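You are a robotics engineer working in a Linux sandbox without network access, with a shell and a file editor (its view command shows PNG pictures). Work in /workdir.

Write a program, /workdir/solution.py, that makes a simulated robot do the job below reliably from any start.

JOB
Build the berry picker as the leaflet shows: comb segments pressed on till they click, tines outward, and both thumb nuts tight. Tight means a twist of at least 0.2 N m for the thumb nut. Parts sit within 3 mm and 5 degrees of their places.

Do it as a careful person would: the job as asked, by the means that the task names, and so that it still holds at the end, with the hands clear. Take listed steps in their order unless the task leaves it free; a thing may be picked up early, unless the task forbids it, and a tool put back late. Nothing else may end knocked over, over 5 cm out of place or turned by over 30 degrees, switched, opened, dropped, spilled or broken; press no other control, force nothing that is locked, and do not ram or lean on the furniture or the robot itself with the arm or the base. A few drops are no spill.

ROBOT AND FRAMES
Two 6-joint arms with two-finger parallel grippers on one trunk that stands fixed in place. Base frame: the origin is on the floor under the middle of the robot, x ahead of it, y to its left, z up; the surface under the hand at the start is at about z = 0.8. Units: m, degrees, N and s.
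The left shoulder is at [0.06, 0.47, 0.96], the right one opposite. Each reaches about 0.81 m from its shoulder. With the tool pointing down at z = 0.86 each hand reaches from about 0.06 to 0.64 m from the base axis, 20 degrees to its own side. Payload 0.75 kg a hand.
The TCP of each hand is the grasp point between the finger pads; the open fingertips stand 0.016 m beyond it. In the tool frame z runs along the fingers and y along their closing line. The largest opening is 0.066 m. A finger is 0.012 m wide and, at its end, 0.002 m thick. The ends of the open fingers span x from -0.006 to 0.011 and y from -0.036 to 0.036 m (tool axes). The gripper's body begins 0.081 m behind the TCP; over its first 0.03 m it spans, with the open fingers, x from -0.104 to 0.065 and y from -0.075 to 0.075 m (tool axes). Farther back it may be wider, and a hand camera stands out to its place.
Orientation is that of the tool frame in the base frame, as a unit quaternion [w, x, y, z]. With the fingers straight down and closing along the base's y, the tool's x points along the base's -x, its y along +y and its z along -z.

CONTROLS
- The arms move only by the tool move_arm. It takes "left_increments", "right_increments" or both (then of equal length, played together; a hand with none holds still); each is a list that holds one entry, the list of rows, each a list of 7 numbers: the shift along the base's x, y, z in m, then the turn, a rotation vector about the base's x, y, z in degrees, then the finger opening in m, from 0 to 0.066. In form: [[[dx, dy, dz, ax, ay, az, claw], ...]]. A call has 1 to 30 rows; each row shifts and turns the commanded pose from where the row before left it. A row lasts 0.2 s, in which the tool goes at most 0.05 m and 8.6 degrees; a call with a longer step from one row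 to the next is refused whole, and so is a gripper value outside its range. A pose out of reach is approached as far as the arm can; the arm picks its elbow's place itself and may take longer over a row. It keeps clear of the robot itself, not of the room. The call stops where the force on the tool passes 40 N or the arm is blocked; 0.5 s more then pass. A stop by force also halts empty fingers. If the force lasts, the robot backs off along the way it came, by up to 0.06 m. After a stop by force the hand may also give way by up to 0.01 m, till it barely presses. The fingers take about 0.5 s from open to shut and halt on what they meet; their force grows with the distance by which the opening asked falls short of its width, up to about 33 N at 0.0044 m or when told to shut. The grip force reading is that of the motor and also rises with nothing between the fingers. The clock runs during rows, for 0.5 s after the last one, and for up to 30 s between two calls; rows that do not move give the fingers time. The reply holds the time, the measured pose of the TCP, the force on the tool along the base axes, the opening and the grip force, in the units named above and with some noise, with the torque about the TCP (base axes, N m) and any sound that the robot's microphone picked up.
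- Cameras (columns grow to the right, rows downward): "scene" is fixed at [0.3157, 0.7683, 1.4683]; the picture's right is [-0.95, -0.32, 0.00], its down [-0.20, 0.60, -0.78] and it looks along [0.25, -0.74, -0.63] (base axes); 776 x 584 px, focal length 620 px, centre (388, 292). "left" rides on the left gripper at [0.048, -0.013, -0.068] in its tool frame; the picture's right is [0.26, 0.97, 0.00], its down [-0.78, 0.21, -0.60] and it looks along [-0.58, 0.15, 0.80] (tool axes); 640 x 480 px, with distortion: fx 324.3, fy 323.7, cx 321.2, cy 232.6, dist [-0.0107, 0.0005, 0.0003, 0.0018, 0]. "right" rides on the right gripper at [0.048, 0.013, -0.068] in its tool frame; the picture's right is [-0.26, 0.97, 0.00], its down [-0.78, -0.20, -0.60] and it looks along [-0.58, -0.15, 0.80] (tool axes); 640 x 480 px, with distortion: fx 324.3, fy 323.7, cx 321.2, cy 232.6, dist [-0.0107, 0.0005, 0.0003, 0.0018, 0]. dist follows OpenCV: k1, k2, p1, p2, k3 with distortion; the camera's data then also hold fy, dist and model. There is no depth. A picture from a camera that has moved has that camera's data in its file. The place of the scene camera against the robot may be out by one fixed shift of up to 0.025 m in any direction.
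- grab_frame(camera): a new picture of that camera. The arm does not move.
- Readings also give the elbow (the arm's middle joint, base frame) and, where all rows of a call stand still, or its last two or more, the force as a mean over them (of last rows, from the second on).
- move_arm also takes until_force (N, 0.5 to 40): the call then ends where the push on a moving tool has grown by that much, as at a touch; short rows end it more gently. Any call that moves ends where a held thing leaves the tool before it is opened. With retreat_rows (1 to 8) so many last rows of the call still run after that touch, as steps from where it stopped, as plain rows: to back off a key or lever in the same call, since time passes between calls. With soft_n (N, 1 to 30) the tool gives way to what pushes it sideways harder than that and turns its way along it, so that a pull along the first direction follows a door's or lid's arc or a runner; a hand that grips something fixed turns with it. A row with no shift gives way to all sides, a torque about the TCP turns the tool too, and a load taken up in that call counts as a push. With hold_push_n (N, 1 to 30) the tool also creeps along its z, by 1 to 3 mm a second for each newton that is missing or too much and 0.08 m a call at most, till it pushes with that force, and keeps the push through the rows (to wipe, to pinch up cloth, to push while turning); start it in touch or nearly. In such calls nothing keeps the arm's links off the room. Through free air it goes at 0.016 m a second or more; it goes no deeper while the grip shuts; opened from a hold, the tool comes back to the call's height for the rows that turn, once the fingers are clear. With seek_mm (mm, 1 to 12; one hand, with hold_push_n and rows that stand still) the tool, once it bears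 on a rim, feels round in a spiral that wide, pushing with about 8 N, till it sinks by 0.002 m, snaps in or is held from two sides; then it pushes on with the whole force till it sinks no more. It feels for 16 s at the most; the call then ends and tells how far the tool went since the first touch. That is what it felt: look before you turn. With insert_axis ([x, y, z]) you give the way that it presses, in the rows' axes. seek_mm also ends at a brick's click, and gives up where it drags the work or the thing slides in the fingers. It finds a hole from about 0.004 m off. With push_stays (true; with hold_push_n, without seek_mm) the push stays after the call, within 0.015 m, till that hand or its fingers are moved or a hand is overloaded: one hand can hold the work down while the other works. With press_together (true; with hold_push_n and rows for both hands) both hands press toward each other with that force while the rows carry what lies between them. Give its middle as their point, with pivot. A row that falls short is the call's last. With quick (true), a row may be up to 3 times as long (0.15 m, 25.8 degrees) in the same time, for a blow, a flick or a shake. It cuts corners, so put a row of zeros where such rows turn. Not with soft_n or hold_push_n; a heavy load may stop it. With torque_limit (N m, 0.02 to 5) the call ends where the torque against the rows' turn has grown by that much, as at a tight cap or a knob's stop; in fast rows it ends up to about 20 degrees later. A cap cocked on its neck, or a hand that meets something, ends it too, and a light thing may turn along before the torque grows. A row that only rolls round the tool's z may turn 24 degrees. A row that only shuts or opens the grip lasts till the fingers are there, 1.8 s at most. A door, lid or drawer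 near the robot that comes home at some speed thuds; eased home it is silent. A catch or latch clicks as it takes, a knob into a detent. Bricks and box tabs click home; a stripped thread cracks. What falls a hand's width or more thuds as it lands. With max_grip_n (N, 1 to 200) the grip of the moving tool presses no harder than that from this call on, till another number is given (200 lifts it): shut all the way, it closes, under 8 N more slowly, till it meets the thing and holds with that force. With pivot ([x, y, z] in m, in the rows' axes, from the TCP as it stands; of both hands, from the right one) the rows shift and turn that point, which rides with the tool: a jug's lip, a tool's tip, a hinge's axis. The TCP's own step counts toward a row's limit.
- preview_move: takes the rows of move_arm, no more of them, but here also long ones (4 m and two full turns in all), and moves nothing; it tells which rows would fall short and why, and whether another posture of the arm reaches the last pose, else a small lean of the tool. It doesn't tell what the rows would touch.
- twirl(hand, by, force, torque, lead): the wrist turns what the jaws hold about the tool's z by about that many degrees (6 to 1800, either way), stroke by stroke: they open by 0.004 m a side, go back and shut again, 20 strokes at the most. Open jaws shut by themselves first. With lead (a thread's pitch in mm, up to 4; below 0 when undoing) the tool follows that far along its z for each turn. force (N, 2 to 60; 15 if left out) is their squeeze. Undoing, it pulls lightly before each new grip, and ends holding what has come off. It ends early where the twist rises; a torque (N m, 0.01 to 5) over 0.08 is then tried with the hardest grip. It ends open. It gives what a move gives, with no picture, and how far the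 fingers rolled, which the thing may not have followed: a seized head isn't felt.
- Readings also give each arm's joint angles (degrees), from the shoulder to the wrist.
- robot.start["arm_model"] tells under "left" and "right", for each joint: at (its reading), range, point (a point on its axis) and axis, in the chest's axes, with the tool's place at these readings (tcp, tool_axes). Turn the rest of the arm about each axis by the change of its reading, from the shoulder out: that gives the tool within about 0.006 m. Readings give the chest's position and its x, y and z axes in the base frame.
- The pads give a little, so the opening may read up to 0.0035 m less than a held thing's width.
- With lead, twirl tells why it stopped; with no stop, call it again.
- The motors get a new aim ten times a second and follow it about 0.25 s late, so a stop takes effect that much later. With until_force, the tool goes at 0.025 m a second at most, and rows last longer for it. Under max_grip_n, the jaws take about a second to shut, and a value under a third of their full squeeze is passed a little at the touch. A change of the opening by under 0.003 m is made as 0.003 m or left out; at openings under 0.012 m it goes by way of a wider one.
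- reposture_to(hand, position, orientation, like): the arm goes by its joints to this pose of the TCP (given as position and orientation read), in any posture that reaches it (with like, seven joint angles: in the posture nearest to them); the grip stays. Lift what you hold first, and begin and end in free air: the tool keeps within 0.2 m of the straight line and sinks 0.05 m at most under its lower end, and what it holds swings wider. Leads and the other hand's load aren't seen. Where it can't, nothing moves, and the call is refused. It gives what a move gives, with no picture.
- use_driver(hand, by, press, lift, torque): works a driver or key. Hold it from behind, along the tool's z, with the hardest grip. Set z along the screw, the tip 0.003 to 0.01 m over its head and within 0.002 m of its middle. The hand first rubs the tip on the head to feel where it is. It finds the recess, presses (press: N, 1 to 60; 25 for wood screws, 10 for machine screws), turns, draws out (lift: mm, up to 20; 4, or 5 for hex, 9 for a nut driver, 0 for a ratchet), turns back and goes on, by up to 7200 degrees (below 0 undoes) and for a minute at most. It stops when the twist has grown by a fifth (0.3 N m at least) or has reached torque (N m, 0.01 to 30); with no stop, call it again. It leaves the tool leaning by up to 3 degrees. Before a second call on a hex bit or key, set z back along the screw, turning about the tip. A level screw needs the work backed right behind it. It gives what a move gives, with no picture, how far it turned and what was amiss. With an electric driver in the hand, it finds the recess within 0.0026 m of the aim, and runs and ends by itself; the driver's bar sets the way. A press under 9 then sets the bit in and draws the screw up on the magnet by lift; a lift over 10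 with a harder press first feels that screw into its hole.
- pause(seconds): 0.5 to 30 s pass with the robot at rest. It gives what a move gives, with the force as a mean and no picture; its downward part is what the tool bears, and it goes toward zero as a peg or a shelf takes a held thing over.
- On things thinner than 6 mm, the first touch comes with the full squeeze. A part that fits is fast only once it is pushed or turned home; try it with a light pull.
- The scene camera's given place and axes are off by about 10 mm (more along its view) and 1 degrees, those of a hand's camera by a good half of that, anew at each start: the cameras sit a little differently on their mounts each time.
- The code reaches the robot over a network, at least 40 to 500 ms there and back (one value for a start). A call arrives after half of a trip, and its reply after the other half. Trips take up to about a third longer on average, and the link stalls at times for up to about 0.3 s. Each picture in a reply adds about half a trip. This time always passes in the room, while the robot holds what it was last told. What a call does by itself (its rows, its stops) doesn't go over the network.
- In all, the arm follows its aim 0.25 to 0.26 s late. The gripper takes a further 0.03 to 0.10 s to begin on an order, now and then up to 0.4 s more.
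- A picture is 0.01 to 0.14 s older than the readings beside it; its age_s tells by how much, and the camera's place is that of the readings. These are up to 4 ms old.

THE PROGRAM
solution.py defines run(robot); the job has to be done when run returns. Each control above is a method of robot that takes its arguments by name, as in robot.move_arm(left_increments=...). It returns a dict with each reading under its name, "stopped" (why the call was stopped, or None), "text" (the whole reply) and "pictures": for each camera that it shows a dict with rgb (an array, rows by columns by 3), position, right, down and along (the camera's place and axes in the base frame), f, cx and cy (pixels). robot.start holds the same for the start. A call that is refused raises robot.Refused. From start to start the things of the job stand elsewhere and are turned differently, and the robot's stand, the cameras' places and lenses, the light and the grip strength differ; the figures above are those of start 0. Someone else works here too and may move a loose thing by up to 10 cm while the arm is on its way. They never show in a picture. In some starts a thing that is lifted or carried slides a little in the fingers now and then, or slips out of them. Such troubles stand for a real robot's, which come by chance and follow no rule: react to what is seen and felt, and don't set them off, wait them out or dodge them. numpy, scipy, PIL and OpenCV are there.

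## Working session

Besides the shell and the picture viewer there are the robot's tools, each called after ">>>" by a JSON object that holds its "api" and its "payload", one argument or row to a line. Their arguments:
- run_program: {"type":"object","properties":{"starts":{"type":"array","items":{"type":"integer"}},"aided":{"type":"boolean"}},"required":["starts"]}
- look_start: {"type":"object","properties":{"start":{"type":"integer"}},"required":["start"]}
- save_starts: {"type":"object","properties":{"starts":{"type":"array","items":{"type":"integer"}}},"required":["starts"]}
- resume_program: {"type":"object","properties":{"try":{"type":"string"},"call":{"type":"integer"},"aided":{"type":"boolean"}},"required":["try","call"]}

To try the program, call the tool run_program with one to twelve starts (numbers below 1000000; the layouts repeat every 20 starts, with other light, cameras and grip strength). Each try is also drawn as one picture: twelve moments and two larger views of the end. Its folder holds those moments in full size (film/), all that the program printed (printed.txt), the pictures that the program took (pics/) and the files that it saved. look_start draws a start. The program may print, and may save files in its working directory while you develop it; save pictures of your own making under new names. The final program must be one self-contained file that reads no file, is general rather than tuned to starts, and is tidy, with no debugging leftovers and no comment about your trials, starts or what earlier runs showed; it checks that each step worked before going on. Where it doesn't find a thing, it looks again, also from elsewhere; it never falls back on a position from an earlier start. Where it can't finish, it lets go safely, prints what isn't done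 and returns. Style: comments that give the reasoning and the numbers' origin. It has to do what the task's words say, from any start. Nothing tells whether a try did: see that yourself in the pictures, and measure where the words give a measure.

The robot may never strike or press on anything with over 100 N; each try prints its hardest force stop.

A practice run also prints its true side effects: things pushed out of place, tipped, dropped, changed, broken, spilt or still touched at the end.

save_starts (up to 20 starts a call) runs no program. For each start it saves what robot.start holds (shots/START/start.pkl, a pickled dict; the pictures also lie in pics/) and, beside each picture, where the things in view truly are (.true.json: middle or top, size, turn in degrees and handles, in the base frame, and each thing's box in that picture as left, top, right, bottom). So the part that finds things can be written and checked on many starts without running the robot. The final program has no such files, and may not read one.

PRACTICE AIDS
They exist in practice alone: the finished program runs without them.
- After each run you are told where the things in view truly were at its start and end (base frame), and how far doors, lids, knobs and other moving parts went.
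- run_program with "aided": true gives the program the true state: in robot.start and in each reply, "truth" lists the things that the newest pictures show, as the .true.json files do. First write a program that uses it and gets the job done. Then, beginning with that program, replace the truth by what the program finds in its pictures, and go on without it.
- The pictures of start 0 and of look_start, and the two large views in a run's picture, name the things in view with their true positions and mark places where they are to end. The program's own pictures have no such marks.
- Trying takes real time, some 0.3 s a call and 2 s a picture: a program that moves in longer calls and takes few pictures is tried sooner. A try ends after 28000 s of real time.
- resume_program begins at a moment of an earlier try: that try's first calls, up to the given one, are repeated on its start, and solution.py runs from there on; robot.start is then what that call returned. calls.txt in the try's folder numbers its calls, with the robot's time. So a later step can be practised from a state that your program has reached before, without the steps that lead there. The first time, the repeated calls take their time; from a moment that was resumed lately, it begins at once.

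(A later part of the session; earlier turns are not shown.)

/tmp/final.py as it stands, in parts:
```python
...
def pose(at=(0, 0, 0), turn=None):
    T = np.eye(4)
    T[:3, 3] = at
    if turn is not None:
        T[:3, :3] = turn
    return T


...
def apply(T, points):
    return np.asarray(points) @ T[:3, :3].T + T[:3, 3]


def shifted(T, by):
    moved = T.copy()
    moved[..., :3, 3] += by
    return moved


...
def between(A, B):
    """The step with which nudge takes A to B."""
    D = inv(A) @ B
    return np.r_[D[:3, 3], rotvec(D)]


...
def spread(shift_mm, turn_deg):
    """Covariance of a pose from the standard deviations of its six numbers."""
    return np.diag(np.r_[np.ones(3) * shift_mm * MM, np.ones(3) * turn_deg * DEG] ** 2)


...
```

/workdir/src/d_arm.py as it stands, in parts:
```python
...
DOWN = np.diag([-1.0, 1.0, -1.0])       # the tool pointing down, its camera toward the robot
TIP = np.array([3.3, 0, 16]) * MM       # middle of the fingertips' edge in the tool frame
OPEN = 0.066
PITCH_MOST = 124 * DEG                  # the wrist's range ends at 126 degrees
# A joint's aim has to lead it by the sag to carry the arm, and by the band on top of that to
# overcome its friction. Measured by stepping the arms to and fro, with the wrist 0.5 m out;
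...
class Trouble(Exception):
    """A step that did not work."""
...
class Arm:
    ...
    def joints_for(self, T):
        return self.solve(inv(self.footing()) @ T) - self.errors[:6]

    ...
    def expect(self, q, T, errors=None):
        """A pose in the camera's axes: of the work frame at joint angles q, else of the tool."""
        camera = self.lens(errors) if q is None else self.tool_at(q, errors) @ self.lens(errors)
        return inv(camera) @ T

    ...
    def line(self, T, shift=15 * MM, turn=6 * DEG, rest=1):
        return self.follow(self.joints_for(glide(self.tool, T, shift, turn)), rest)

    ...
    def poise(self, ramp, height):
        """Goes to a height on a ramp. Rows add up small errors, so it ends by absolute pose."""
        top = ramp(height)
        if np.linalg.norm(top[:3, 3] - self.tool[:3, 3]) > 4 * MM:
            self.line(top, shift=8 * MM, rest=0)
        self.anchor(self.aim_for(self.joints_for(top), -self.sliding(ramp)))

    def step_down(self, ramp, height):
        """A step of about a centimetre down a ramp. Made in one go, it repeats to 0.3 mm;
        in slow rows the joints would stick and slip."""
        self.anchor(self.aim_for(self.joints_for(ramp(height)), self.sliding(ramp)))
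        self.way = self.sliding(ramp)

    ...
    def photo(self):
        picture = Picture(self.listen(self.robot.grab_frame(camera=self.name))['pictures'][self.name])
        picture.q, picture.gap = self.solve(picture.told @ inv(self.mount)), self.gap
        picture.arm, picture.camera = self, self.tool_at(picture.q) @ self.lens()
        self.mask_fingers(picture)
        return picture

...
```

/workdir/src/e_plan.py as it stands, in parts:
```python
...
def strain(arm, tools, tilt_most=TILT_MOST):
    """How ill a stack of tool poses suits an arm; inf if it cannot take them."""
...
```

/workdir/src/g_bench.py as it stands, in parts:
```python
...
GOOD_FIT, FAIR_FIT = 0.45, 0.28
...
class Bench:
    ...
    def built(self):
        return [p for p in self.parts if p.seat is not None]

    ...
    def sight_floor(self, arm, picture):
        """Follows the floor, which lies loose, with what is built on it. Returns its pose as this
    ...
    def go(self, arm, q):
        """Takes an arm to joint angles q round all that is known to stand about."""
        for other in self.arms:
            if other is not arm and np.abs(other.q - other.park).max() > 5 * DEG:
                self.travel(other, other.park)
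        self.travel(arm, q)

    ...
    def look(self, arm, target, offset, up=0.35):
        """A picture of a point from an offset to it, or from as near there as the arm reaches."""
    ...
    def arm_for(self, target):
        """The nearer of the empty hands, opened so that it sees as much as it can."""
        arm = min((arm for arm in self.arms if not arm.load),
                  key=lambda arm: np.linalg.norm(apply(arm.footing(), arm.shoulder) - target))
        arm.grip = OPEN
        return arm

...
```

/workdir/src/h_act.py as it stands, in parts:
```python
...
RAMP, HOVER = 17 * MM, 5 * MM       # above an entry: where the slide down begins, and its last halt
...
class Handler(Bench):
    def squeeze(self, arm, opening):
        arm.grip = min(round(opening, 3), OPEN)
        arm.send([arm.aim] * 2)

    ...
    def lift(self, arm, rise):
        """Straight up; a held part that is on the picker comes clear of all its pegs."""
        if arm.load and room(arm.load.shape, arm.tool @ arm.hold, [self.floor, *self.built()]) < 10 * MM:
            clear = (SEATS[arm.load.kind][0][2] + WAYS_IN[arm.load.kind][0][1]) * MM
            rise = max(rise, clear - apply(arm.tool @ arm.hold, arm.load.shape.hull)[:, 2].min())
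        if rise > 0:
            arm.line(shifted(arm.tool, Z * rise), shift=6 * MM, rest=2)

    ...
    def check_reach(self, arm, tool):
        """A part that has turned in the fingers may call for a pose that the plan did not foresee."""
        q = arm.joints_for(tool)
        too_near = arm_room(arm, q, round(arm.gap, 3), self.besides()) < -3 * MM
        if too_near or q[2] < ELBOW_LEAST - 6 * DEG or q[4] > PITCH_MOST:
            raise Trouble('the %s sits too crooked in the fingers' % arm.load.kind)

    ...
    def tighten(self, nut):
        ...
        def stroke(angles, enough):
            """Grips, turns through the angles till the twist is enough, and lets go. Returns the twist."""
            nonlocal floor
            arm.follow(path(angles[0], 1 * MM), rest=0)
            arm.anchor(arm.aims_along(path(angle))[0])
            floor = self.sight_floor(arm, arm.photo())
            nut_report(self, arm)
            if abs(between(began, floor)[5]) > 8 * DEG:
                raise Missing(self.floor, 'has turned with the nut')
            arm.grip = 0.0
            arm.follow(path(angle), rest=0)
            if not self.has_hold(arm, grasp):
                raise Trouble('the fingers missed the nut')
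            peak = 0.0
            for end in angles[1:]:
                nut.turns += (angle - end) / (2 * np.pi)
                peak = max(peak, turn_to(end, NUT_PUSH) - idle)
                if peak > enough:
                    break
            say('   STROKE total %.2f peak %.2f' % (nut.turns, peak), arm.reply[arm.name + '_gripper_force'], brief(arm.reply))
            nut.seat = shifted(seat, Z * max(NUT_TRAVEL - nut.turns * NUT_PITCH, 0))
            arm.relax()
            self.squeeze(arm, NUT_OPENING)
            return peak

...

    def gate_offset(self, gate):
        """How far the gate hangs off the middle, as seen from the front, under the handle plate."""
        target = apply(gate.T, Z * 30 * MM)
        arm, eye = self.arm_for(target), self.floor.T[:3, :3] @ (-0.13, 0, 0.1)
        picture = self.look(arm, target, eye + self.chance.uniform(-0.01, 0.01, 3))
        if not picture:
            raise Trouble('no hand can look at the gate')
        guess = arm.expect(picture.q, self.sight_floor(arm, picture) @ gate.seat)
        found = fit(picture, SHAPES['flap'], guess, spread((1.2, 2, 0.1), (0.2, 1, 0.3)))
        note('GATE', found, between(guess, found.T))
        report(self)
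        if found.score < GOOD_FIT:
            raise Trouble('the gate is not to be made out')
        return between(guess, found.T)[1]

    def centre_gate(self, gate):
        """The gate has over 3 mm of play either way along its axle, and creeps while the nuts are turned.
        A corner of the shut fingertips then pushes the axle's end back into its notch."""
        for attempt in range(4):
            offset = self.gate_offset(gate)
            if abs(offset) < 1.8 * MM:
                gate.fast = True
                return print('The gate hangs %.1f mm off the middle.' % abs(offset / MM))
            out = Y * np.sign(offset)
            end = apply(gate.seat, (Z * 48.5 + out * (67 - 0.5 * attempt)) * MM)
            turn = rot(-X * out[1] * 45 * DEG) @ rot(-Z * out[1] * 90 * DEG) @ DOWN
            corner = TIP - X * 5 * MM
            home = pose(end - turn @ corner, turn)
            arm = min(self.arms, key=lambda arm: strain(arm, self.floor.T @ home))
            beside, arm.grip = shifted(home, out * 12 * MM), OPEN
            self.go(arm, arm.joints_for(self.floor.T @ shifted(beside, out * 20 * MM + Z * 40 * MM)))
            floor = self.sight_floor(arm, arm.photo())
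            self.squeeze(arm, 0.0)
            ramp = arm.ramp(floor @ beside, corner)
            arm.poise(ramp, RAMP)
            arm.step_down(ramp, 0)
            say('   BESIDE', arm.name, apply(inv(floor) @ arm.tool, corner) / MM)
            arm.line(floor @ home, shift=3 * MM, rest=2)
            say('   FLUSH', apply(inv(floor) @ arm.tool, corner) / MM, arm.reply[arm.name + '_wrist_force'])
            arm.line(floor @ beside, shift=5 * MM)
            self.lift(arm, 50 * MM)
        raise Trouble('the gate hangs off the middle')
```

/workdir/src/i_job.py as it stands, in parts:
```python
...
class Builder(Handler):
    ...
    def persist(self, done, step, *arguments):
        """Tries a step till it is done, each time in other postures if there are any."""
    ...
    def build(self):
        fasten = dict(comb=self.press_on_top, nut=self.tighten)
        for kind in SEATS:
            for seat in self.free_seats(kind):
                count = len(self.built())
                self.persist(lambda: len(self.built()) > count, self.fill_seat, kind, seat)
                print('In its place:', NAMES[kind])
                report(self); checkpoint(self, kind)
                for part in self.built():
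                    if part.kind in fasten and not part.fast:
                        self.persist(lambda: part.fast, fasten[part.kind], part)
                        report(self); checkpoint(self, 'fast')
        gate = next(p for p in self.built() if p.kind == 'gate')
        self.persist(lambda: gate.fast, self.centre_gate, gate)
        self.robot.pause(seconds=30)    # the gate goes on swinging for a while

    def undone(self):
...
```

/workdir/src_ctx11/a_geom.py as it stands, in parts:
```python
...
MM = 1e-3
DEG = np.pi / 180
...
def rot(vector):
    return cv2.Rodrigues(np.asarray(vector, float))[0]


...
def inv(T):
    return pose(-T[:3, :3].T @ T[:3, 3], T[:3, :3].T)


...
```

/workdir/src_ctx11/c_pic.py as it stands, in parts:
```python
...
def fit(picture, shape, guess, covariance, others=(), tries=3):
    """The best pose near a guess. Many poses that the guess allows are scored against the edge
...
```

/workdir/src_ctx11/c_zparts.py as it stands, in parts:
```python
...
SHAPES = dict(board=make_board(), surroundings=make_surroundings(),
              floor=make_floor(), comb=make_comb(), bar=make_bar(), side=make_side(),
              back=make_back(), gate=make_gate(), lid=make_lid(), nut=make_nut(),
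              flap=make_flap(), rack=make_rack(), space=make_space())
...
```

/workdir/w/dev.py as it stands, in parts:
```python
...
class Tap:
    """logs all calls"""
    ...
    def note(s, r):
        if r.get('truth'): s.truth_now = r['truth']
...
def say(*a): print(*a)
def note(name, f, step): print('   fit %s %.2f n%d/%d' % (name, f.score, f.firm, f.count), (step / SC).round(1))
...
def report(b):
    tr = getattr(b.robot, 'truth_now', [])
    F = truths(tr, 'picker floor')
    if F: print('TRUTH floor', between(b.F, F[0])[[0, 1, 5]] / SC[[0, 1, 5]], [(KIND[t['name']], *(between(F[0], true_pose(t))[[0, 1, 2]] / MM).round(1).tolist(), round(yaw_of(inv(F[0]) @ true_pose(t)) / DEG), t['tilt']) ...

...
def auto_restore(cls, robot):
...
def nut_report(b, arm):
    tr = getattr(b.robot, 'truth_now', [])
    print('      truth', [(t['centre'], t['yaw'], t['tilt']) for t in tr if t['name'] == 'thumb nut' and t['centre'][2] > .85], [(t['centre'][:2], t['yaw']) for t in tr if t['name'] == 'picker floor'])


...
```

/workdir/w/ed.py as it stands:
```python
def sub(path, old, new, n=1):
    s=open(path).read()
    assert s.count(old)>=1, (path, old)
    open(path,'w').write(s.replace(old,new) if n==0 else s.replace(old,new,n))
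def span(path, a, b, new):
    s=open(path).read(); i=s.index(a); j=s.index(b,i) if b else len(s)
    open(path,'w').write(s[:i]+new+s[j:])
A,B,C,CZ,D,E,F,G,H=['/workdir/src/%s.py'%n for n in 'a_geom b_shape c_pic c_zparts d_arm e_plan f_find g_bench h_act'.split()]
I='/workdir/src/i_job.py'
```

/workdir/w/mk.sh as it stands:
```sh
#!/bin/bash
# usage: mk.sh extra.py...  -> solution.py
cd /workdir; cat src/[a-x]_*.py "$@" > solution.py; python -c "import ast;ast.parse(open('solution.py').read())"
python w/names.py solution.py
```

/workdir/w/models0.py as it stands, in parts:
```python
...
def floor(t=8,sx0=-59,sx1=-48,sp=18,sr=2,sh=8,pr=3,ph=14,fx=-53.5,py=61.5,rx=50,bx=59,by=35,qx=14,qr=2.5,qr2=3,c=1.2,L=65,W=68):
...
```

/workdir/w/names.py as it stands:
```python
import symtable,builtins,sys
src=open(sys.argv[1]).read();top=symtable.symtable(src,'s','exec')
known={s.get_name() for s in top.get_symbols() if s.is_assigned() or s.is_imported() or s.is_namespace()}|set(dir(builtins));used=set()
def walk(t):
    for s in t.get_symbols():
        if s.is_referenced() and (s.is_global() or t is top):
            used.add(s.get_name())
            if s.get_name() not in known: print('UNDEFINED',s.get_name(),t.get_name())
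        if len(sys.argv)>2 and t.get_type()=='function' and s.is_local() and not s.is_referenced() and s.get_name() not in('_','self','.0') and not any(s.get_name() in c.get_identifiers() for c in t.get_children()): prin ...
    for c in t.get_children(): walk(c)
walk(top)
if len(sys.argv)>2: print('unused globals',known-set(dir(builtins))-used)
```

```bash
cd /workdir/runs; cat > ../w/nuts.py <<'E'
import re,sys,glob,ast
for f in sorted(sum([glob.glob(f'/workdir/runs/{r}_start*/log.txt') for r in sys.argv[1:]],[])):
    L=open(f).read().split('\n'); ev=[]
    for l in L:
        if l.startswith('      truth'):
            m=re.match(r'\s+truth (\[.*\]) (\[.*\])$',l)
            a=l.strip()[6:]; i=a.index(')] [')+2 if ')] [' in a else 2
            ev.append(('T',ast.literal_eval(a[:i]),ast.literal_eval(a[i+1:])))
        elif 'STROKE' in l: w=l.split(); ev.append(('S',float(w[2]),float(w[4]),float(w[5]),cur)); cur=[]
        elif l.startswith('      turn'): w=l.split(); cur.append(float(w[3]))
        elif l.startswith('strokes'): cur=[]; ev.append(('N',l.split()[1:3]))
        elif 'is tight' in l: ev.append(('E',))
    for i,e in enumerate(ev):
        if e[0]=='E':
            name=[x for x in ev[:i] if x[0]=='N'][-1][1]
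            Ts=[x for x in ev[:i+2] if x[0]=='T'][-4:]; Ss=[x for x in ev[:i] if x[0]=='S'][-3:]
            def rel(t,ref):
                if not t[1] or not t[2]: return None
                n=t[1][ref] if len(t[1])>1 else t[1][0]
                return n[1]-t[2][0][1], t[2][0][1]
            ref=0
            if len(Ts[0][1])>1 and len(Ts[1][1])>1:
                ref=int(abs((Ts[0][1][1][1]-Ts[1][1][1][1]+180)%360-180)>abs((Ts[0][1][0][1]-Ts[1][1][0][1]+180)%360-180))
            R=[rel(t,ref) for t in Ts]
            adv=[None if a is None or b is None else (round((a[0]-b[0]+90)%360-90), round(a[1]-b[1])) for a,b in zip(R,R[1:])]
            idle=max(Ss[-1][4])-Ss[-1][2]
            print(f.split('/')[3][1:],name[0][0],name[1],'grip %.0f'%Ss[-1][3],'adv',adv[1:],'seat',[round(x-idle,2) for x in Ss[-2][4][-2:]],'last',[round(x-idle,2) for x in Ss[-1][4]],'idle %.2f'%idle)
E
python ../w/nuts.py 037 038
```

```text
37_start120 l -5 grip 33 adv [(39, 0), (4, 1)] seat [0.13, 0.4] last [0.4] idle 0.12
37_start120 r -5 grip 33 adv [(179, 1), (3, 0)] seat [0.13, 0.35] last [0.22, 0.16, 0.21, 0.34] idle 0.09
37_start121 l -25 grip 26 adv [(66, -1), (1, 0)] seat [0.08, 0.35] last [0.15, 0.05, 0.1, 0.33] idle 0.05
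37_start121 r 0 grip 26 adv [(19, 0), (5, 0)] seat [0.23] last [0.14, 0.31, 0.34] idle 0.10
37_start124 l -15 grip 28 adv [(14, 0), (3, 3)] seat [0.28] last [0.15, 0.03, 0.24, 0.27, 0.4] idle 0.09
37_start124 r 0 grip 29 adv [(18, 0), (2, 0)] seat [0.31] last [0.19, 0.36] idle 0.11
37_start125 l -20 grip 33 adv [(79, 0), (1, 0)] seat [0.09, 0.32] last [0.09, -0.02, 0.18, 0.33] idle 0.11
37_start125 r 0 grip 33 adv [(180, 0), (6, 1)] seat [0.01, 0.19] last [0.17, 0.1, 0.07, 0.22, 0.33] idle 0.13
37_start127 l 0 grip 29 adv [(180, 0), (2, 0)] seat [0.05, 0.27] last [0.16, 0.11, 0.17, 0.32] idle 0.11
37_start127 r -10 grip 29 adv [(56, 0), (14, 0)] seat [0.0, 0.15] last [0.2, 0.27, 0.33] idle 0.12
37_start132 l -20 grip 33 adv [(99, 0), (1, -1)] seat [0.08, 0.39] last [0.38] idle 0.06
37_start132 r -5 grip 33 adv [(18, 0), (2, 0)] seat [0.4] last [0.22, 0.36] idle 0.09
37_start133 l 0 grip 33 adv [(179, 0), (11, 0)] seat [0.01, 0.14] last [0.21, 0.22, 0.19, 0.07, 0.22, 0.32] idle 0.13
37_start133 r -5 grip 33 adv [(180, 0), (11, 0)] seat [0.05, 0.22] last [0.23, 0.2, 0.05, 0.13, 0.24, 0.35] idle 0.13
37_start134 r -15 grip 30 adv [(61, 0), (13, 0)] seat [-0.03, 0.17] last [0.22, 0.28, 0.35] idle 0.12
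37_start134 r 0 grip 29 adv [(4, 1), (10, 0)] seat [0.15] last [0.12, 0.2, 0.23, 0.32] idle 0.15
37_start135 l 0 grip 29 adv [(17, 0), (1, 0)] seat [0.37] last [0.32] idle 0.14
37_start135 r -10 grip 29 adv [(72, 0), (1, 1)] seat [0.11, 0.35] last [0.11, 0.03, 0.27, 0.35] idle 0.08
37_start137 l -10 grip 33 adv [(73, 0), (5, 0)] seat [0.07, 0.28] last [0.14, 0.07, 0.1, 0.28, 0.38] idle 0.08
37_start137 r -5 grip 33 adv [(26, 0), (3, 0)] seat [0.11, 0.3] last [0.19, 0.34] idle 0.12
37_start139 l -20 grip 33 adv [(135, -1), (13, 1)] seat [0.0, 0.2] last [0.21, 0.25, 0.42] idle 0.07
37_start139 r 0 grip 33 adv [(18, 0), (2, 0)] seat [0.35] last [0.26, 0.42] idle 0.11
38_start140 l -10 grip 26 adv [(73, 0), (1, 0)] seat [0.09, 0.34] last [0.2, 0.1, 0.24, 0.37] idle 0.11
38_start140 r -5 grip 25 adv [(19, 0), (6, 0)] seat [0.27] last [0.19, 0.29, 0.35] idle 0.11
38_start141 l -25 grip 33 adv [(57, 0), (12, 1)] seat [0.02, 0.16] last [0.21, 0.31, 0.39] idle 0.06
38_start141 r 0 grip 33 adv [(18, 0), (2, 0)] seat [0.38] last [0.26, 0.42] idle 0.13
38_start145 l -25 grip 30 adv [(68, 0), (0, 1)] seat [0.13, 0.39] last [0.19, 0.19, 0.24, 0.41] idle 0.07
38_start145 r 0 grip 30 adv [(20, 0), (13, 0)] seat [0.16] last [0.19, 0.18, 0.27, 0.34] idle 0.12
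38_start146 l 0 grip 33 adv [(19, 0), (10, 16)] seat [0.19] last [0.19, 0.26, 0.3, 0.27, 0.28, 0.29, 0.37] idle 0.10
38_start146 r 0 grip 33 adv [(180, 0), (7, 0)] seat [0.1, 0.23] last [0.23, 0.17, 0.1, 0.25, 0.33] idle 0.12
38_start147 l 0 grip 28 adv [(180, 0), (6, 5)] seat [0.12, 0.31] last [0.12, 0.04, 0.21, 0.32, 0.09, 0.38] idle 0.12
38_start147 r -5 grip 29 adv [(19, 1), (6, 0)] seat [0.24] last [0.21, 0.26, 0.32, 0.3, 0.22, 0.15, 0.07] idle 0.13
38_start149 l 0 grip 29 adv [(104, 8), (0, 0)] seat [0.08, 0.38] last [0.28, 0.35] idle 0.10
38_start149 r 0 grip 29 adv [(19, 1), (13, 1)] seat [0.21] last [0.16, 0.22, 0.31, 0.29, 0.42] idle 0.10
38_start150 l -10 grip 31 adv [(56, -1), (9, 0)] seat [0.03, 0.17] last [0.29, 0.36] idle 0.13
38_start150 r -10 grip 31 adv [(57, 0), (8, 0)] seat [0.13, 0.24] last [0.3, 0.39] idle 0.12
38_start152 l -20 grip 33 adv [(118, 0), (2, 0)] seat [0.05, 0.31] last [0.16, 0.09, 0.22, 0.36] idle 0.04
38_start152 r 0 grip 32 adv [(20, 0), (6, 0)] seat [0.31] last [0.18, 0.31, 0.34] idle 0.07
38_start154 r -15 grip 29 adv [(60, 0), (10, 1)] seat [-0.04, 0.17] last [0.17, 0.28, 0.38] idle 0.12
38_start154 r 0 grip 29 adv [(178, 0), (6, 0)] seat [0.09, 0.27] last [0.1, 0.03, 0.14, 0.27, 0.37] idle 0.12
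38_start155 l 0 grip 27 adv [(16, 0), (0, 8)] seat [0.34] last [0.24, 0.24, 0.4] idle 0.15
38_start155 r -5 grip 27 adv [(18, 1), (2, 0)] seat [0.34] last [0.23, 0.35] idle 0.10
38_start156 l -15 grip 31 adv [(119, 0), (6, 0)] seat [0.01, 0.26] last [0.22, 0.12, 0.21, 0.31, 0.37] idle 0.12
38_start156 r 0 grip 33 adv [(37, 0), (4, 0)] seat [0.15, 0.39] last [0.43] idle 0.11
38_start158 l -20 grip 24 adv [(20, -1), (10, 0)] seat [0.16] last [0.16, 0.23, 0.16, 0.36] idle 0.10
38_start158 r 0 grip 24 adv [(180, 0), (6, 1)] seat [0.03, 0.17] last [0.17, 0.16, 0.0, 0.19, 0.34] idle 0.12
```

```bash
cd /workdir/runs; sed -n '826,905p' 038_start146/log.txt | grep -v "^  \[pic" | cut -c1-170; python - <<'E'
import pickle
s=pickle.load(open('/workdir/shots/0/start.pkl','rb'));print(s['arm_model']['right']['range'])
E
```

```text
found nut 1.27 [ -41. -152.   15.] -34 179
      no nut 1.24 [ -41. -152.   -0.] 9 0
      no nut 1.01 [ -41. -152.   -0.] 40 0
         cand nut 0.74 0.91 [ -40. -151.   -0.] 0
         cand nut 0.73 0.87 [ -40. -150.   18.] 179
found nut 1.20 [ -40. -151.   -0.] 9 0
      no nut 1.13 [ -40. -150.   18.] 146 179
      no nut 0.99 [ -40. -151.   -0.] 40 0
carry nut right 0.1 lean -5 [-0.04 -0.15 -0.  ] [-0.03 -0.08  0.08]
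   fit nut 0.68 n78/78 [ 0.2 -0.3 -0.3  0.  -0.  -0.9]
   fit nut 0.61 n78/78 [ 0.6  0.1 -0.4  0.  -0.1 -0.7]
   hover [ 0.11  0.59 -0.53 -0.2  -0.04  0.09]
   at part [ 0.15 -0.    0.02  0.1   0.08 -0.14]
   gap 0.0249 0.026000000000000002
   fit held nut 0.69 n52/52 [ 0.1  0.3 -0.2 -0.  -0.  -0. ]
   fit held nut 0.60 n52/52 [ 0.1  0.3 -0.3 -0.1  0.  -0. ]
   fit floor 0.41 n431/564 [-0.1  1.  -0.1  0.3  0.2 -0.1]
   fit floor 0.41 n431/564 [-0.1  1.  -0.1  0.3  0.2 -0.1]
   hover [-1.15  0.53  0.04] [-0.07 -0.12  0.18]
   fit held nut 0.58 n52/52 [ 0.1  0.3 -0.2  0.1 -0.  -0. ]
   fit floor 0.40 n408/541 [ 0.1 -0.3 -0.5  0.1  0.1  0.1]
   fit floor 0.40 n408/539 [ 0.1 -0.3 -0.5  0.1  0.1  0.1]
   miss [[-1.3, 0.6, 0.3]]
   hover [ 0.4  -0.4  -0.18] [0.14 0.15 0.22]
   fit held nut 0.60 n52/52 [ 0.1  0.3 -0.3 -0.1  0.  -0. ]
   fit floor 0.40 n401/530 [-0.1 -0.3 -0.9  0.1  0.2 -0. ]
   fit floor 0.40 n401/530 [-0.1 -0.3 -0.9  0.1  0.2 -0. ]
   miss [[0.4, -0.1, 0.1]]
   ENTRY nut 0 loops 2 sunk [[-0.3, 0.2, 5.9]] [1.6, 1.4, 3.1] time_s: 1219.4
   fit held nut 0.60 n52/52 [ 0.1  0.2 -0.2 -0.1  0.  -0. ]
   fit floor 0.37 n355/450 [ 0.   0.4 -0.2  0.   0.1 -0. ]
   fit floor 0.37 n355/450 [ 0.   0.4 -0.2  0.   0.1 -0. ]
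   CHECK [[-0.2, 0.8, 6.5]]
   seat [ 0.33 -0.82  7.45] [1.6, 1.4, 3.1] time_s: 1219.4
   fit held nut 0.64 n52/52 [ 0.   0.2 -0.2  0.1  0.  -0. ]
   fit floor 0.37 n347/437 [ 0.2 -0.7 -0.5  0.1  0.1  0. ]
   fit floor 0.37 n346/436 [ 0.2 -0.7 -0.4  0.1  0.1  0. ]
   SEATED nut [-0.38 -0.1   5.45]
   fit floor 0.47 n502/649 [-0.5  0.2 -0.3  0.4  0.2 -0.1]
   INSPECT nut 0.56 0.57 n75 [ 0.09 -0.04 -0.27  0.04 -0.25  0.05] [ 0.27  0.11 -0.63  0.13 -0.69  1.94]
In its place: thumb nut
TRUTH floor [-32. -22. -13.] [('bar', -54.1, -1.2, 10.0, 0, 0), ('side', -0.4, -60.6, 10.0, 0, 0), ('side', -0.1, 62.6, 10.0, -1, 0), ('gate', -29.5, 3.4, 19.0, 0, 0), ('
CHECKPOINT 720 nut 00:36:01 cpu 155 t 1140.6 1228.4
strokes right 0 -45.0 -225.0
   fit floor 0.40 n515/816 [-0.1 -1.  -0.3  0.  -0.1  0. ]
   fit floor 0.40 n515/816 [-0.1 -1.  -0.3  0.1 -0.1  0. ]
      turn -122 tool 0.10 up 0.12 0.0418 [-8.4, -9.8, -2.1] [ 0.21  1.02  0.58 -0.13 -0.02 -0.21]
      turn -128 tool 0.10 up 0.11 0.0418 [-4.8, -6.9, -1.1] [-0.08 -0.54 -0.28  0.13  0.02 -0.23]
      turn -132 tool 0.10 up 0.11 0.0418 [-1.5, -3.2, 1.4] [ 0.16 -0.67  0.06  0.1   0.18 -0.13]
      turn -138 tool 0.13 up 0.12 0.0418 [10.3, 10.9, -0.7] [ 0.27  1.27  0.87 -0.32  0.19 -0.35]
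      turn -142 tool 0.13 up 0.12 0.0418 [-11.1, -13.1, -3.1] [ 0.32 -1.28 -0.55  0.22 -0.18 -0.31]
      turn -148 tool 0.12 up 0.10 0.0418 [-10.1, -12.4, -1.9] [ 0.86 -0.09 -0.57 -0.1   0.16 -0.3 ]
   fit floor 0.47 n157/211 [-0.4  0.2 -0.3  0.2  0.  -0. ]
      truth [([0.418, 0.09, 0.903], 63.0, 0), ([0.391, -0.03, 0.909], -6.0, 0)] [([0.393, 0.033], -103.0)]
      turn -225 tool 0.16 up 0.17 0.0245 [6.9, 8.4, 13.5] [-0.54 -0.66 -0.53  0.    0.07 -0.08]
   STROKE total 0.50 peak 0.04 33.1 time_s: 1253.7
   fit floor 0.45 n155/205 [ 0.2 -0.5 -0.2  0.2  0.   0.2]
      truth [([0.418, 0.09, 0.903], 63.0, 0), ([0.391, -0.03, 0.908], 173.0, 0)] [([0.393, 0.032], -102.0)]
      turn -225 tool 0.17 up 0.16 0.0245 [5.0, 6.4, 10.3] [-0.79 -0.18  0.99  0.04 -0.01 -0.4 ]
   STROKE total 1.00 peak 0.05 32.8 time_s: 1270.0
   fit floor 0.45 n154/201 [-0.3  0.1 -0.1  0.2  0.  -0. ]
      truth [([0.418, 0.09, 0.903], 63.0, 0), ([0.391, -0.03, 0.908], -7.0, 0)] [([0.393, 0.032], -103.0)]
      turn -225 tool 0.12 up 0.13 0.0245 [9.0, 9.9, 11.4] [-0.65 -0.95  1.17  0.34  0.18 -0.3 ]
   STROKE total 1.50 peak 0.00 33.2 time_s: 1285.7
[[-175.0, 175.0], [-104.0, 70.0], [0.0, 0.0], [2.0, 178.0], [-175.0, 175.0], [-105.0, 126.0], [-175.0, 175.0]]
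```

```bash
cd /workdir/w; python - <<'E'
from ed import *
span(H,"    def gate_offset(self, gate):","    def centre_gate",'''    def gate_offset(self, gate):
        """How far the gate hangs off the middle, as seen from the front, under the handle plate.
        In the shade there a middling fit counts too, once a second look agrees with it."""
        target = apply(gate.T, Z * 30 * MM)
        arm, eye, offsets = self.arm_for(target), self.floor.T[:3, :3] @ (-0.13, 0, 0.1), []
        for _ in range(4):
            picture = self.look(arm, target, eye + self.chance.uniform(-0.01, 0.01, 3))
            if not picture:
                continue
            guess = arm.expect(picture.q, self.sight_floor(arm, picture) @ gate.seat)
            found = fit(picture, SHAPES['flap'], guess, spread((1.2, 2, 0.1), (0.2, 1, 0.3)))
            note('GATE', found, between(guess, found.T))
            report(self)
            depth, offset = between(guess, found.T)[:2]
            if found.score > FAIR_FIT and abs(depth) < 4.5 * MM and abs(offset) < 6 * MM:
                if found.score > GOOD_FIT + 0.1 or any(abs(offset - other) < 0.6 * MM for other in offsets):
                    return offset
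                offsets.append(offset)
        raise Trouble('the gate is not to be made out')

''')
sub(H,"""        for attempt in range(4):
            offset = self.gate_offset(gate)
            if abs(offset) < 1.8 * MM:""","""        half_length, out = 67.4, 0 * Y
        for _ in range(4):
            offset = self.gate_offset(gate)
            if abs(offset) < 1.6 * MM:""")
sub(H,"""            out = Y * np.sign(offset)
            end = apply(gate.seat, (Z * 48.5 + out * (67 - 0.5 * attempt)) * MM)
""","""            half_length -= 0.5 * out[1] * np.sign(offset)    # as the last push went too far or not far enough
            out = Y * np.sign(offset)
            end = apply(gate.seat, (Z * 48.5 + out * half_length) * MM)
""")
sub(H,"""                    nut_report(self, arm)
                    return self.lift(arm, 40 * MM)
""","""                    nut_report(self, arm)
                    self.lift(arm, 40 * MM)
                    return self.sight_floor(arm, arm.photo())    # the last pull may have turned the picker
""")
sub(H,"q[4] > PITCH_MOST:","q[4] > PITCH_MOST or abs(q[5]) > ROLL_MOST:")
sub(D,"""PITCH_MOST = 124 * DEG                  # the wrist's range ends at 126 degrees
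""","""PITCH_MOST, ROLL_MOST = 124 * DEG, 173 * DEG    # the wrist's ranges end at 126 and 175 degrees
""")
E
cat > r15.py <<'E'


def swing(b, tag):
    out = []
    for i in range(12):
        r = b.robot.grab_frame(camera='scene')
        g = [t for t in b.robot.truth_now if t['name'] == 'berry gate']
        out.append(g[0]['tilt'] if g else None)
    print('SWING', tag, r.get('time_s'), out)

@quiet
def run(robot):
    robot = Tap(robot)
    b = auto_restore(Builder, robot); b.troubles = 0
    gate = next(p for p in b.built() if p.kind == 'gate')
    swing(b, 'start'); print(b.gate_offset(gate) / MM); swing(b, 'looked')
    for n in (1, 2, 3):
        for _ in range(n): robot.pause(seconds=30)
        swing(b, 'paused')
    real = b.gate_offset; first = [np.sign(real(gate)) * 2 * MM]
    b.gate_offset = lambda g: first.pop() if first else real(g)
    b.centre_gate(gate); swing(b, 'pushed')
E
cd ..; w/mk.sh w/dev.py w/r15.py; grep CHECKPOINT runs/038_start147/log.txt | tail -1;  grep CHECKPOINT runs/038_start155/log.txt | tail -1
```

```text
CHECKPOINT 896 fast 01:01:18 cpu 141 t 1228.6 1542.6
CHECKPOINT 817 fast 00:54:10 cpu 145 t 1062.5 1410.5
```

>>> {"api": "resume_program", "payload": {
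  "try": "038_start147",
  "call": 896,
  "aided": true
}}

```text
start 147: the program ran to its end; ended at 1787 s after 96 calls; force stops 0; side effects: none; picture: runs/039_start147/film.png
truly, at the start (base frame, m): clamp bar middle [0.444, -0.353, 0.822], turned -105.0 degrees; picker side middle [0.505, 0.285, 0.852], turned -90.0 degrees; picker side middle [0.505, 0.225, 0.852], turned -90.0 degrees; picker back middle [0.555, -0.245, 0.852], turned -90.0 degrees; berry gate middle [0.505, -0.245, 0.847], turned -90.0 degrees; handle plate middle [0.336, -0.295, 0.84], turned 88.0 degrees; comb segment middle [0.38, 0.375, 0.824], turned -113.0 degrees; comb segment middle [0.302, 0.319, 0.824], turned 87.0 degrees; comb segment middle [0.393, 0.252, 0.824], turned 21.0 degrees; comb segment middle [0.477, 0.137, 0.824], turned 48.0 degrees; comb segment middle [0.289, 0.205, 0.824], turned -78.0 degrees; comb segment middle [0.31, 0.114, 0.824], turned -146.0 degrees; thumb nut middle [0.337, -0.187, 0.823], turned 14.0 degrees; thumb nut middle [0.258, 0.012, 0.823], turned -91.0 degrees; picker floor middle [0.425, 0.005, 0.862], turned -90.0 degrees; picker work board middle [0.445, 0.005, 0.807], turned -90.0 degrees
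truly, at the end (base frame, m): clamp bar middle [0.357, 0.005, 0.839], turned 84.0 degrees; picker side middle [0.418, 0.06, 0.856], turned -95.0 degrees; picker side middle [0.406, -0.062, 0.856], turned -95.0 degrees; berry gate middle [0.382, 0.003, 0.86], turned 84.0 degrees; handle plate middle [0.422, -0.002, 0.912], turned -96.0 degrees; comb segment middle [0.315, -0.036, 0.834], turned -96.0 degrees; comb segment middle [0.316, -0.018, 0.834], turned -96.0 degrees; comb segment middle [0.322, 0.036, 0.834], turned -96.0 degrees; comb segment middle [0.32, 0.018, 0.834], turned -96.0 degrees; comb segment middle [0.324, 0.054, 0.834], turned -96.0 degrees; comb segment middle [0.318, 0.0, 0.834], turned -96.0 degrees; thumb nut middle [0.417, -0.063, 0.903], turned -60.0 degrees; thumb nut middle [0.429, 0.059, 0.903], turned -173.0 degrees; picker floor middle [0.411, -0.001, 0.862], turned -96.0 degrees; picker work board middle [0.445, 0.005, 0.807], turned -90.0 degrees; side wall block middle [0.515, 0.255, 0.824], turned 0.0 degrees
0.6, 61.4, 10.0, 1, 0), ('side', 1.4, -61.2, 10.0, 1, 0), ('gate', -29.3, 0.9, 19.0, 180, 0), ('lid', 11.0, 0.2, 71.0, 0, 0), ('comb', -53.3, -44.8, 10.0, 0, 0), ('comb', -54.2, -26.8, 10.0, 0, 1), ('comb', -53.9, 27.5, 10.0, 0, 0), ('comb', -54.0, 9.4, 10.0, 0, 0), ('comb', -53.8, 45.6, 10.0, 0, 0), ('comb', -54.1, -8.7, 10.0, 0, 0), ('nut', 12.4, -61.0, 80.0, 36, 0), ('nut', 11.6, 61.6, 80.0, -77, 0)]
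The gate hangs 1.0 mm off the middle.
SWING pushed None [0, 0, 0, 0, 0, 0, 0, 0, 0, 0, 0, 0]
```

```bash
cd /workdir; grep -v "^TRUTH\|pic " runs/039_start147/log.txt | cut -c1-200; sed -n '897,912p' runs/039_start147/calls.txt | cut -c1-60
```

```text
restored /workdir/runs/038_start147/ck_896.pkl
SWING start None [2, 5, 3, 3, 5, 1, 4, 4, 1, 4, 3, 2]
   fit floor 0.39 n831/831 [ 0.4 -0.8 -0.7  0.2 -0.1 -0.2]
   fit floor 0.40 n831/831 [ 0.5 -0.7 -0.7  0.2 -0.1 -0.3]
   fit GATE 0.80 n54/54 [-0.  -1.  -0.   0.   0.7 -0. ]
-1.0455015832198997
SWING looked None [2, 2, 4, 1, 3, 5, 3, 2, 5, 0, 3, 4]
SWING paused None [4, 2, 1, 4, 1, 3, 4, 2, 3, 4, 1, 4]
SWING paused None [1, 4, 4, 0, 3, 4, 1, 2, 4, 1, 4, 4]
SWING paused None [0, 4, 2, 2, 3, 0, 4, 3, 0, 3, 3, 0]
   fit floor 0.40 n748/748 [ 0.1 -0.5 -0.5 -0.  -0.1 -0.1]
   fit floor 0.40 n748/748 [ 0.1 -0.5 -0.5 -0.  -0.1 -0.1]
   fit GATE 0.88 n54/54 [ 1.3 -1.   0.   0.   0.2  0. ]
   fit floor 0.37 n717/1106 [ 0.2  0.3 -0.1 -0.3 -0.1  0.2]
   fit floor 0.37 n717/1106 [ 0.2  0.3 -0.1 -0.3 -0.1  0.2]
   BESIDE right [-30.3  -79.46  66.63]
   FLUSH [-29.92 -66.93  65.99] [-6.9, -5.7, 1.5]
   fit floor 0.39 n800/800 [-0.  -0.3 -0.7  0.  -0.1 -0.4]
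   fit floor 0.39 n799/799 [-0.  -0.3 -0.7  0.  -0.1 -0.4]
   fit GATE 0.73 n54/54 [ 1.2  1.   0.  -0.   0.1  0. ]
The gate hangs 1.0 mm off the middle.
SWING pushed None [0, 0, 0, 0, 0, 0, 0, 0, 0, 0, 0, 0]
897 1542.7 s grab_frame
898 1543.0 s grab_frame
899 1543.2 s grab_frame
900 1543.5 s grab_frame
901 1543.7 s grab_frame
902 1544.0 s grab_frame
903 1544.2 s grab_frame
904 1544.5 s grab_frame
905 1544.7 s grab_frame
906 1545.0 s grab_frame
907 1545.2 s grab_frame
908 1545.5 s grab_frame
909 1550.0 s move_arm
910 1554.0 s move_arm
911 1554.2 s grab_frame
912 1555.4 s grab_frame
```

```bash
cd /workdir/w; python - <<'E'
from ed import *
span(H,"    def centre_gate(self, gate):",None,'''    def push_axle(self, gate, y):
        """Pushes an end of the gate's axle inward with a corner of the shut fingertips, till that is at y."""
        side = np.sign(y)
        turn, corner = rot(-X * side * 45 * DEG) @ rot(-Z * side * 90 * DEG) @ DOWN, TIP - X * 5 * MM
        home = pose(apply(gate.seat, Z * 48.5 * MM + Y * y) - turn @ corner, turn)
        arm = min(self.arms, key=lambda arm: strain(arm, self.floor.T @ home))
        beside, arm.grip = shifted(home, Y * side * 12 * MM), OPEN
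        self.go(arm, arm.joints_for(self.floor.T @ shifted(beside, (Y * side * 20 + Z * 40) * MM)))
        floor = self.sight_floor(arm, arm.photo())
        self.squeeze(arm, 0.0)
        ramp = arm.ramp(floor @ beside, corner)
        arm.poise(ramp, RAMP)
        arm.step_down(ramp, 0)
        say('   BESIDE', arm.name, apply(inv(floor) @ arm.tool, corner) / MM)
        arm.line(floor @ home, shift=3 * MM, rest=2)
        say('   FLUSH', apply(inv(floor) @ arm.tool, corner) / MM, arm.reply[arm.name + '_wrist_force'])
        arm.line(floor @ beside, shift=5 * MM)
        self.lift(arm, 50 * MM)

    def settle_gate(self, gate):
        """While the nuts are turned, the gate starts to swing and creeps along its axle, where it has
        over 3 mm of play either way. A push to just past the middle puts an end to both."""
        reach = 66.8 * MM       # a little less than half the axle
        offset = self.gate_offset(gate)
        for _ in range(5):
            self.push_axle(gate, np.copysign(reach, offset))
            before, offset = offset, self.gate_offset(gate)
            centred = abs(offset) < 1.8 * MM
            if centred and abs(offset - before) > 0.4 * MM:
                gate.fast = True
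                return print('The gate hangs %.1f mm off the middle.' % abs(offset / MM))
            too_far = not centred and offset * before < 0
            reach += 0.5 * MM if too_far else -0.5 * MM
        raise Trouble('the gate hangs off the middle')
''')
sub(I,"""        self.persist(lambda: gate.fast, self.centre_gate, gate)
        self.robot.pause(seconds=30)    # the gate goes on swinging for a while
""","""        self.persist(lambda: gate.fast, self.settle_gate, gate)
""")
E
cat t60.py
```

```text
from dry import *
for i in (0,1,2,5,6,7,12,14,15):
    b=dry(i); b.move_floor(b.handy_place()@flat(.015,np.random.uniform(-.02,.02),0,np.random.uniform(-8,8)*DEG))
    for k in SEATS:
        for p,s in zip(b.loose(k),b.free_seats(k)): p.seat=s;p.T=b.floor.T@s
    gate=[p for p in b.built() if p.kind=='gate'][0]; o=[i]
    for sg in (1,-1):
        out=Y*sg; end = apply(gate.seat, (Z * 48.5 + out * 67) * MM)
        turn = rot(-X * out[1] * 45 * DEG) @ rot(-Z * out[1] * 90 * DEG) @ DOWN
        corner = TIP - X * 5 * MM; T=b.floor.T@pose(end - turn @ corner, turn)
        arm = min(b.arms, key=lambda arm: strain(arm, T)); arm.grip=OPEN
        o+=[arm.name,(arm.joints_for(T)/DEG).round().astype(int).tolist(),round(float(strain(arm,T)),1),round(arm_room(arm,arm.joints_for(T),0.0,b.besides(gate))/MM,1),round(min(arm_room(arm,arm.joints_for(shifted(T,out*.012+Z*h)),0.0,b.besides()) for h in (0,.01,.02,.03))/MM,1),round(arm_room(arm,arm.joints_for(shifted(T,out*.032+Z*.04)),OPEN,b.besides())/MM,1), plan_way(arm,arm.joints_for(shifted(T,out*.032+Z*.04)),b.besides()) is not None]
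    print(*o)
print(turn, apply(inv(b.floor.T)@T,[TIP-X*5*MM,TIP+X*5*MM])/MM)
```

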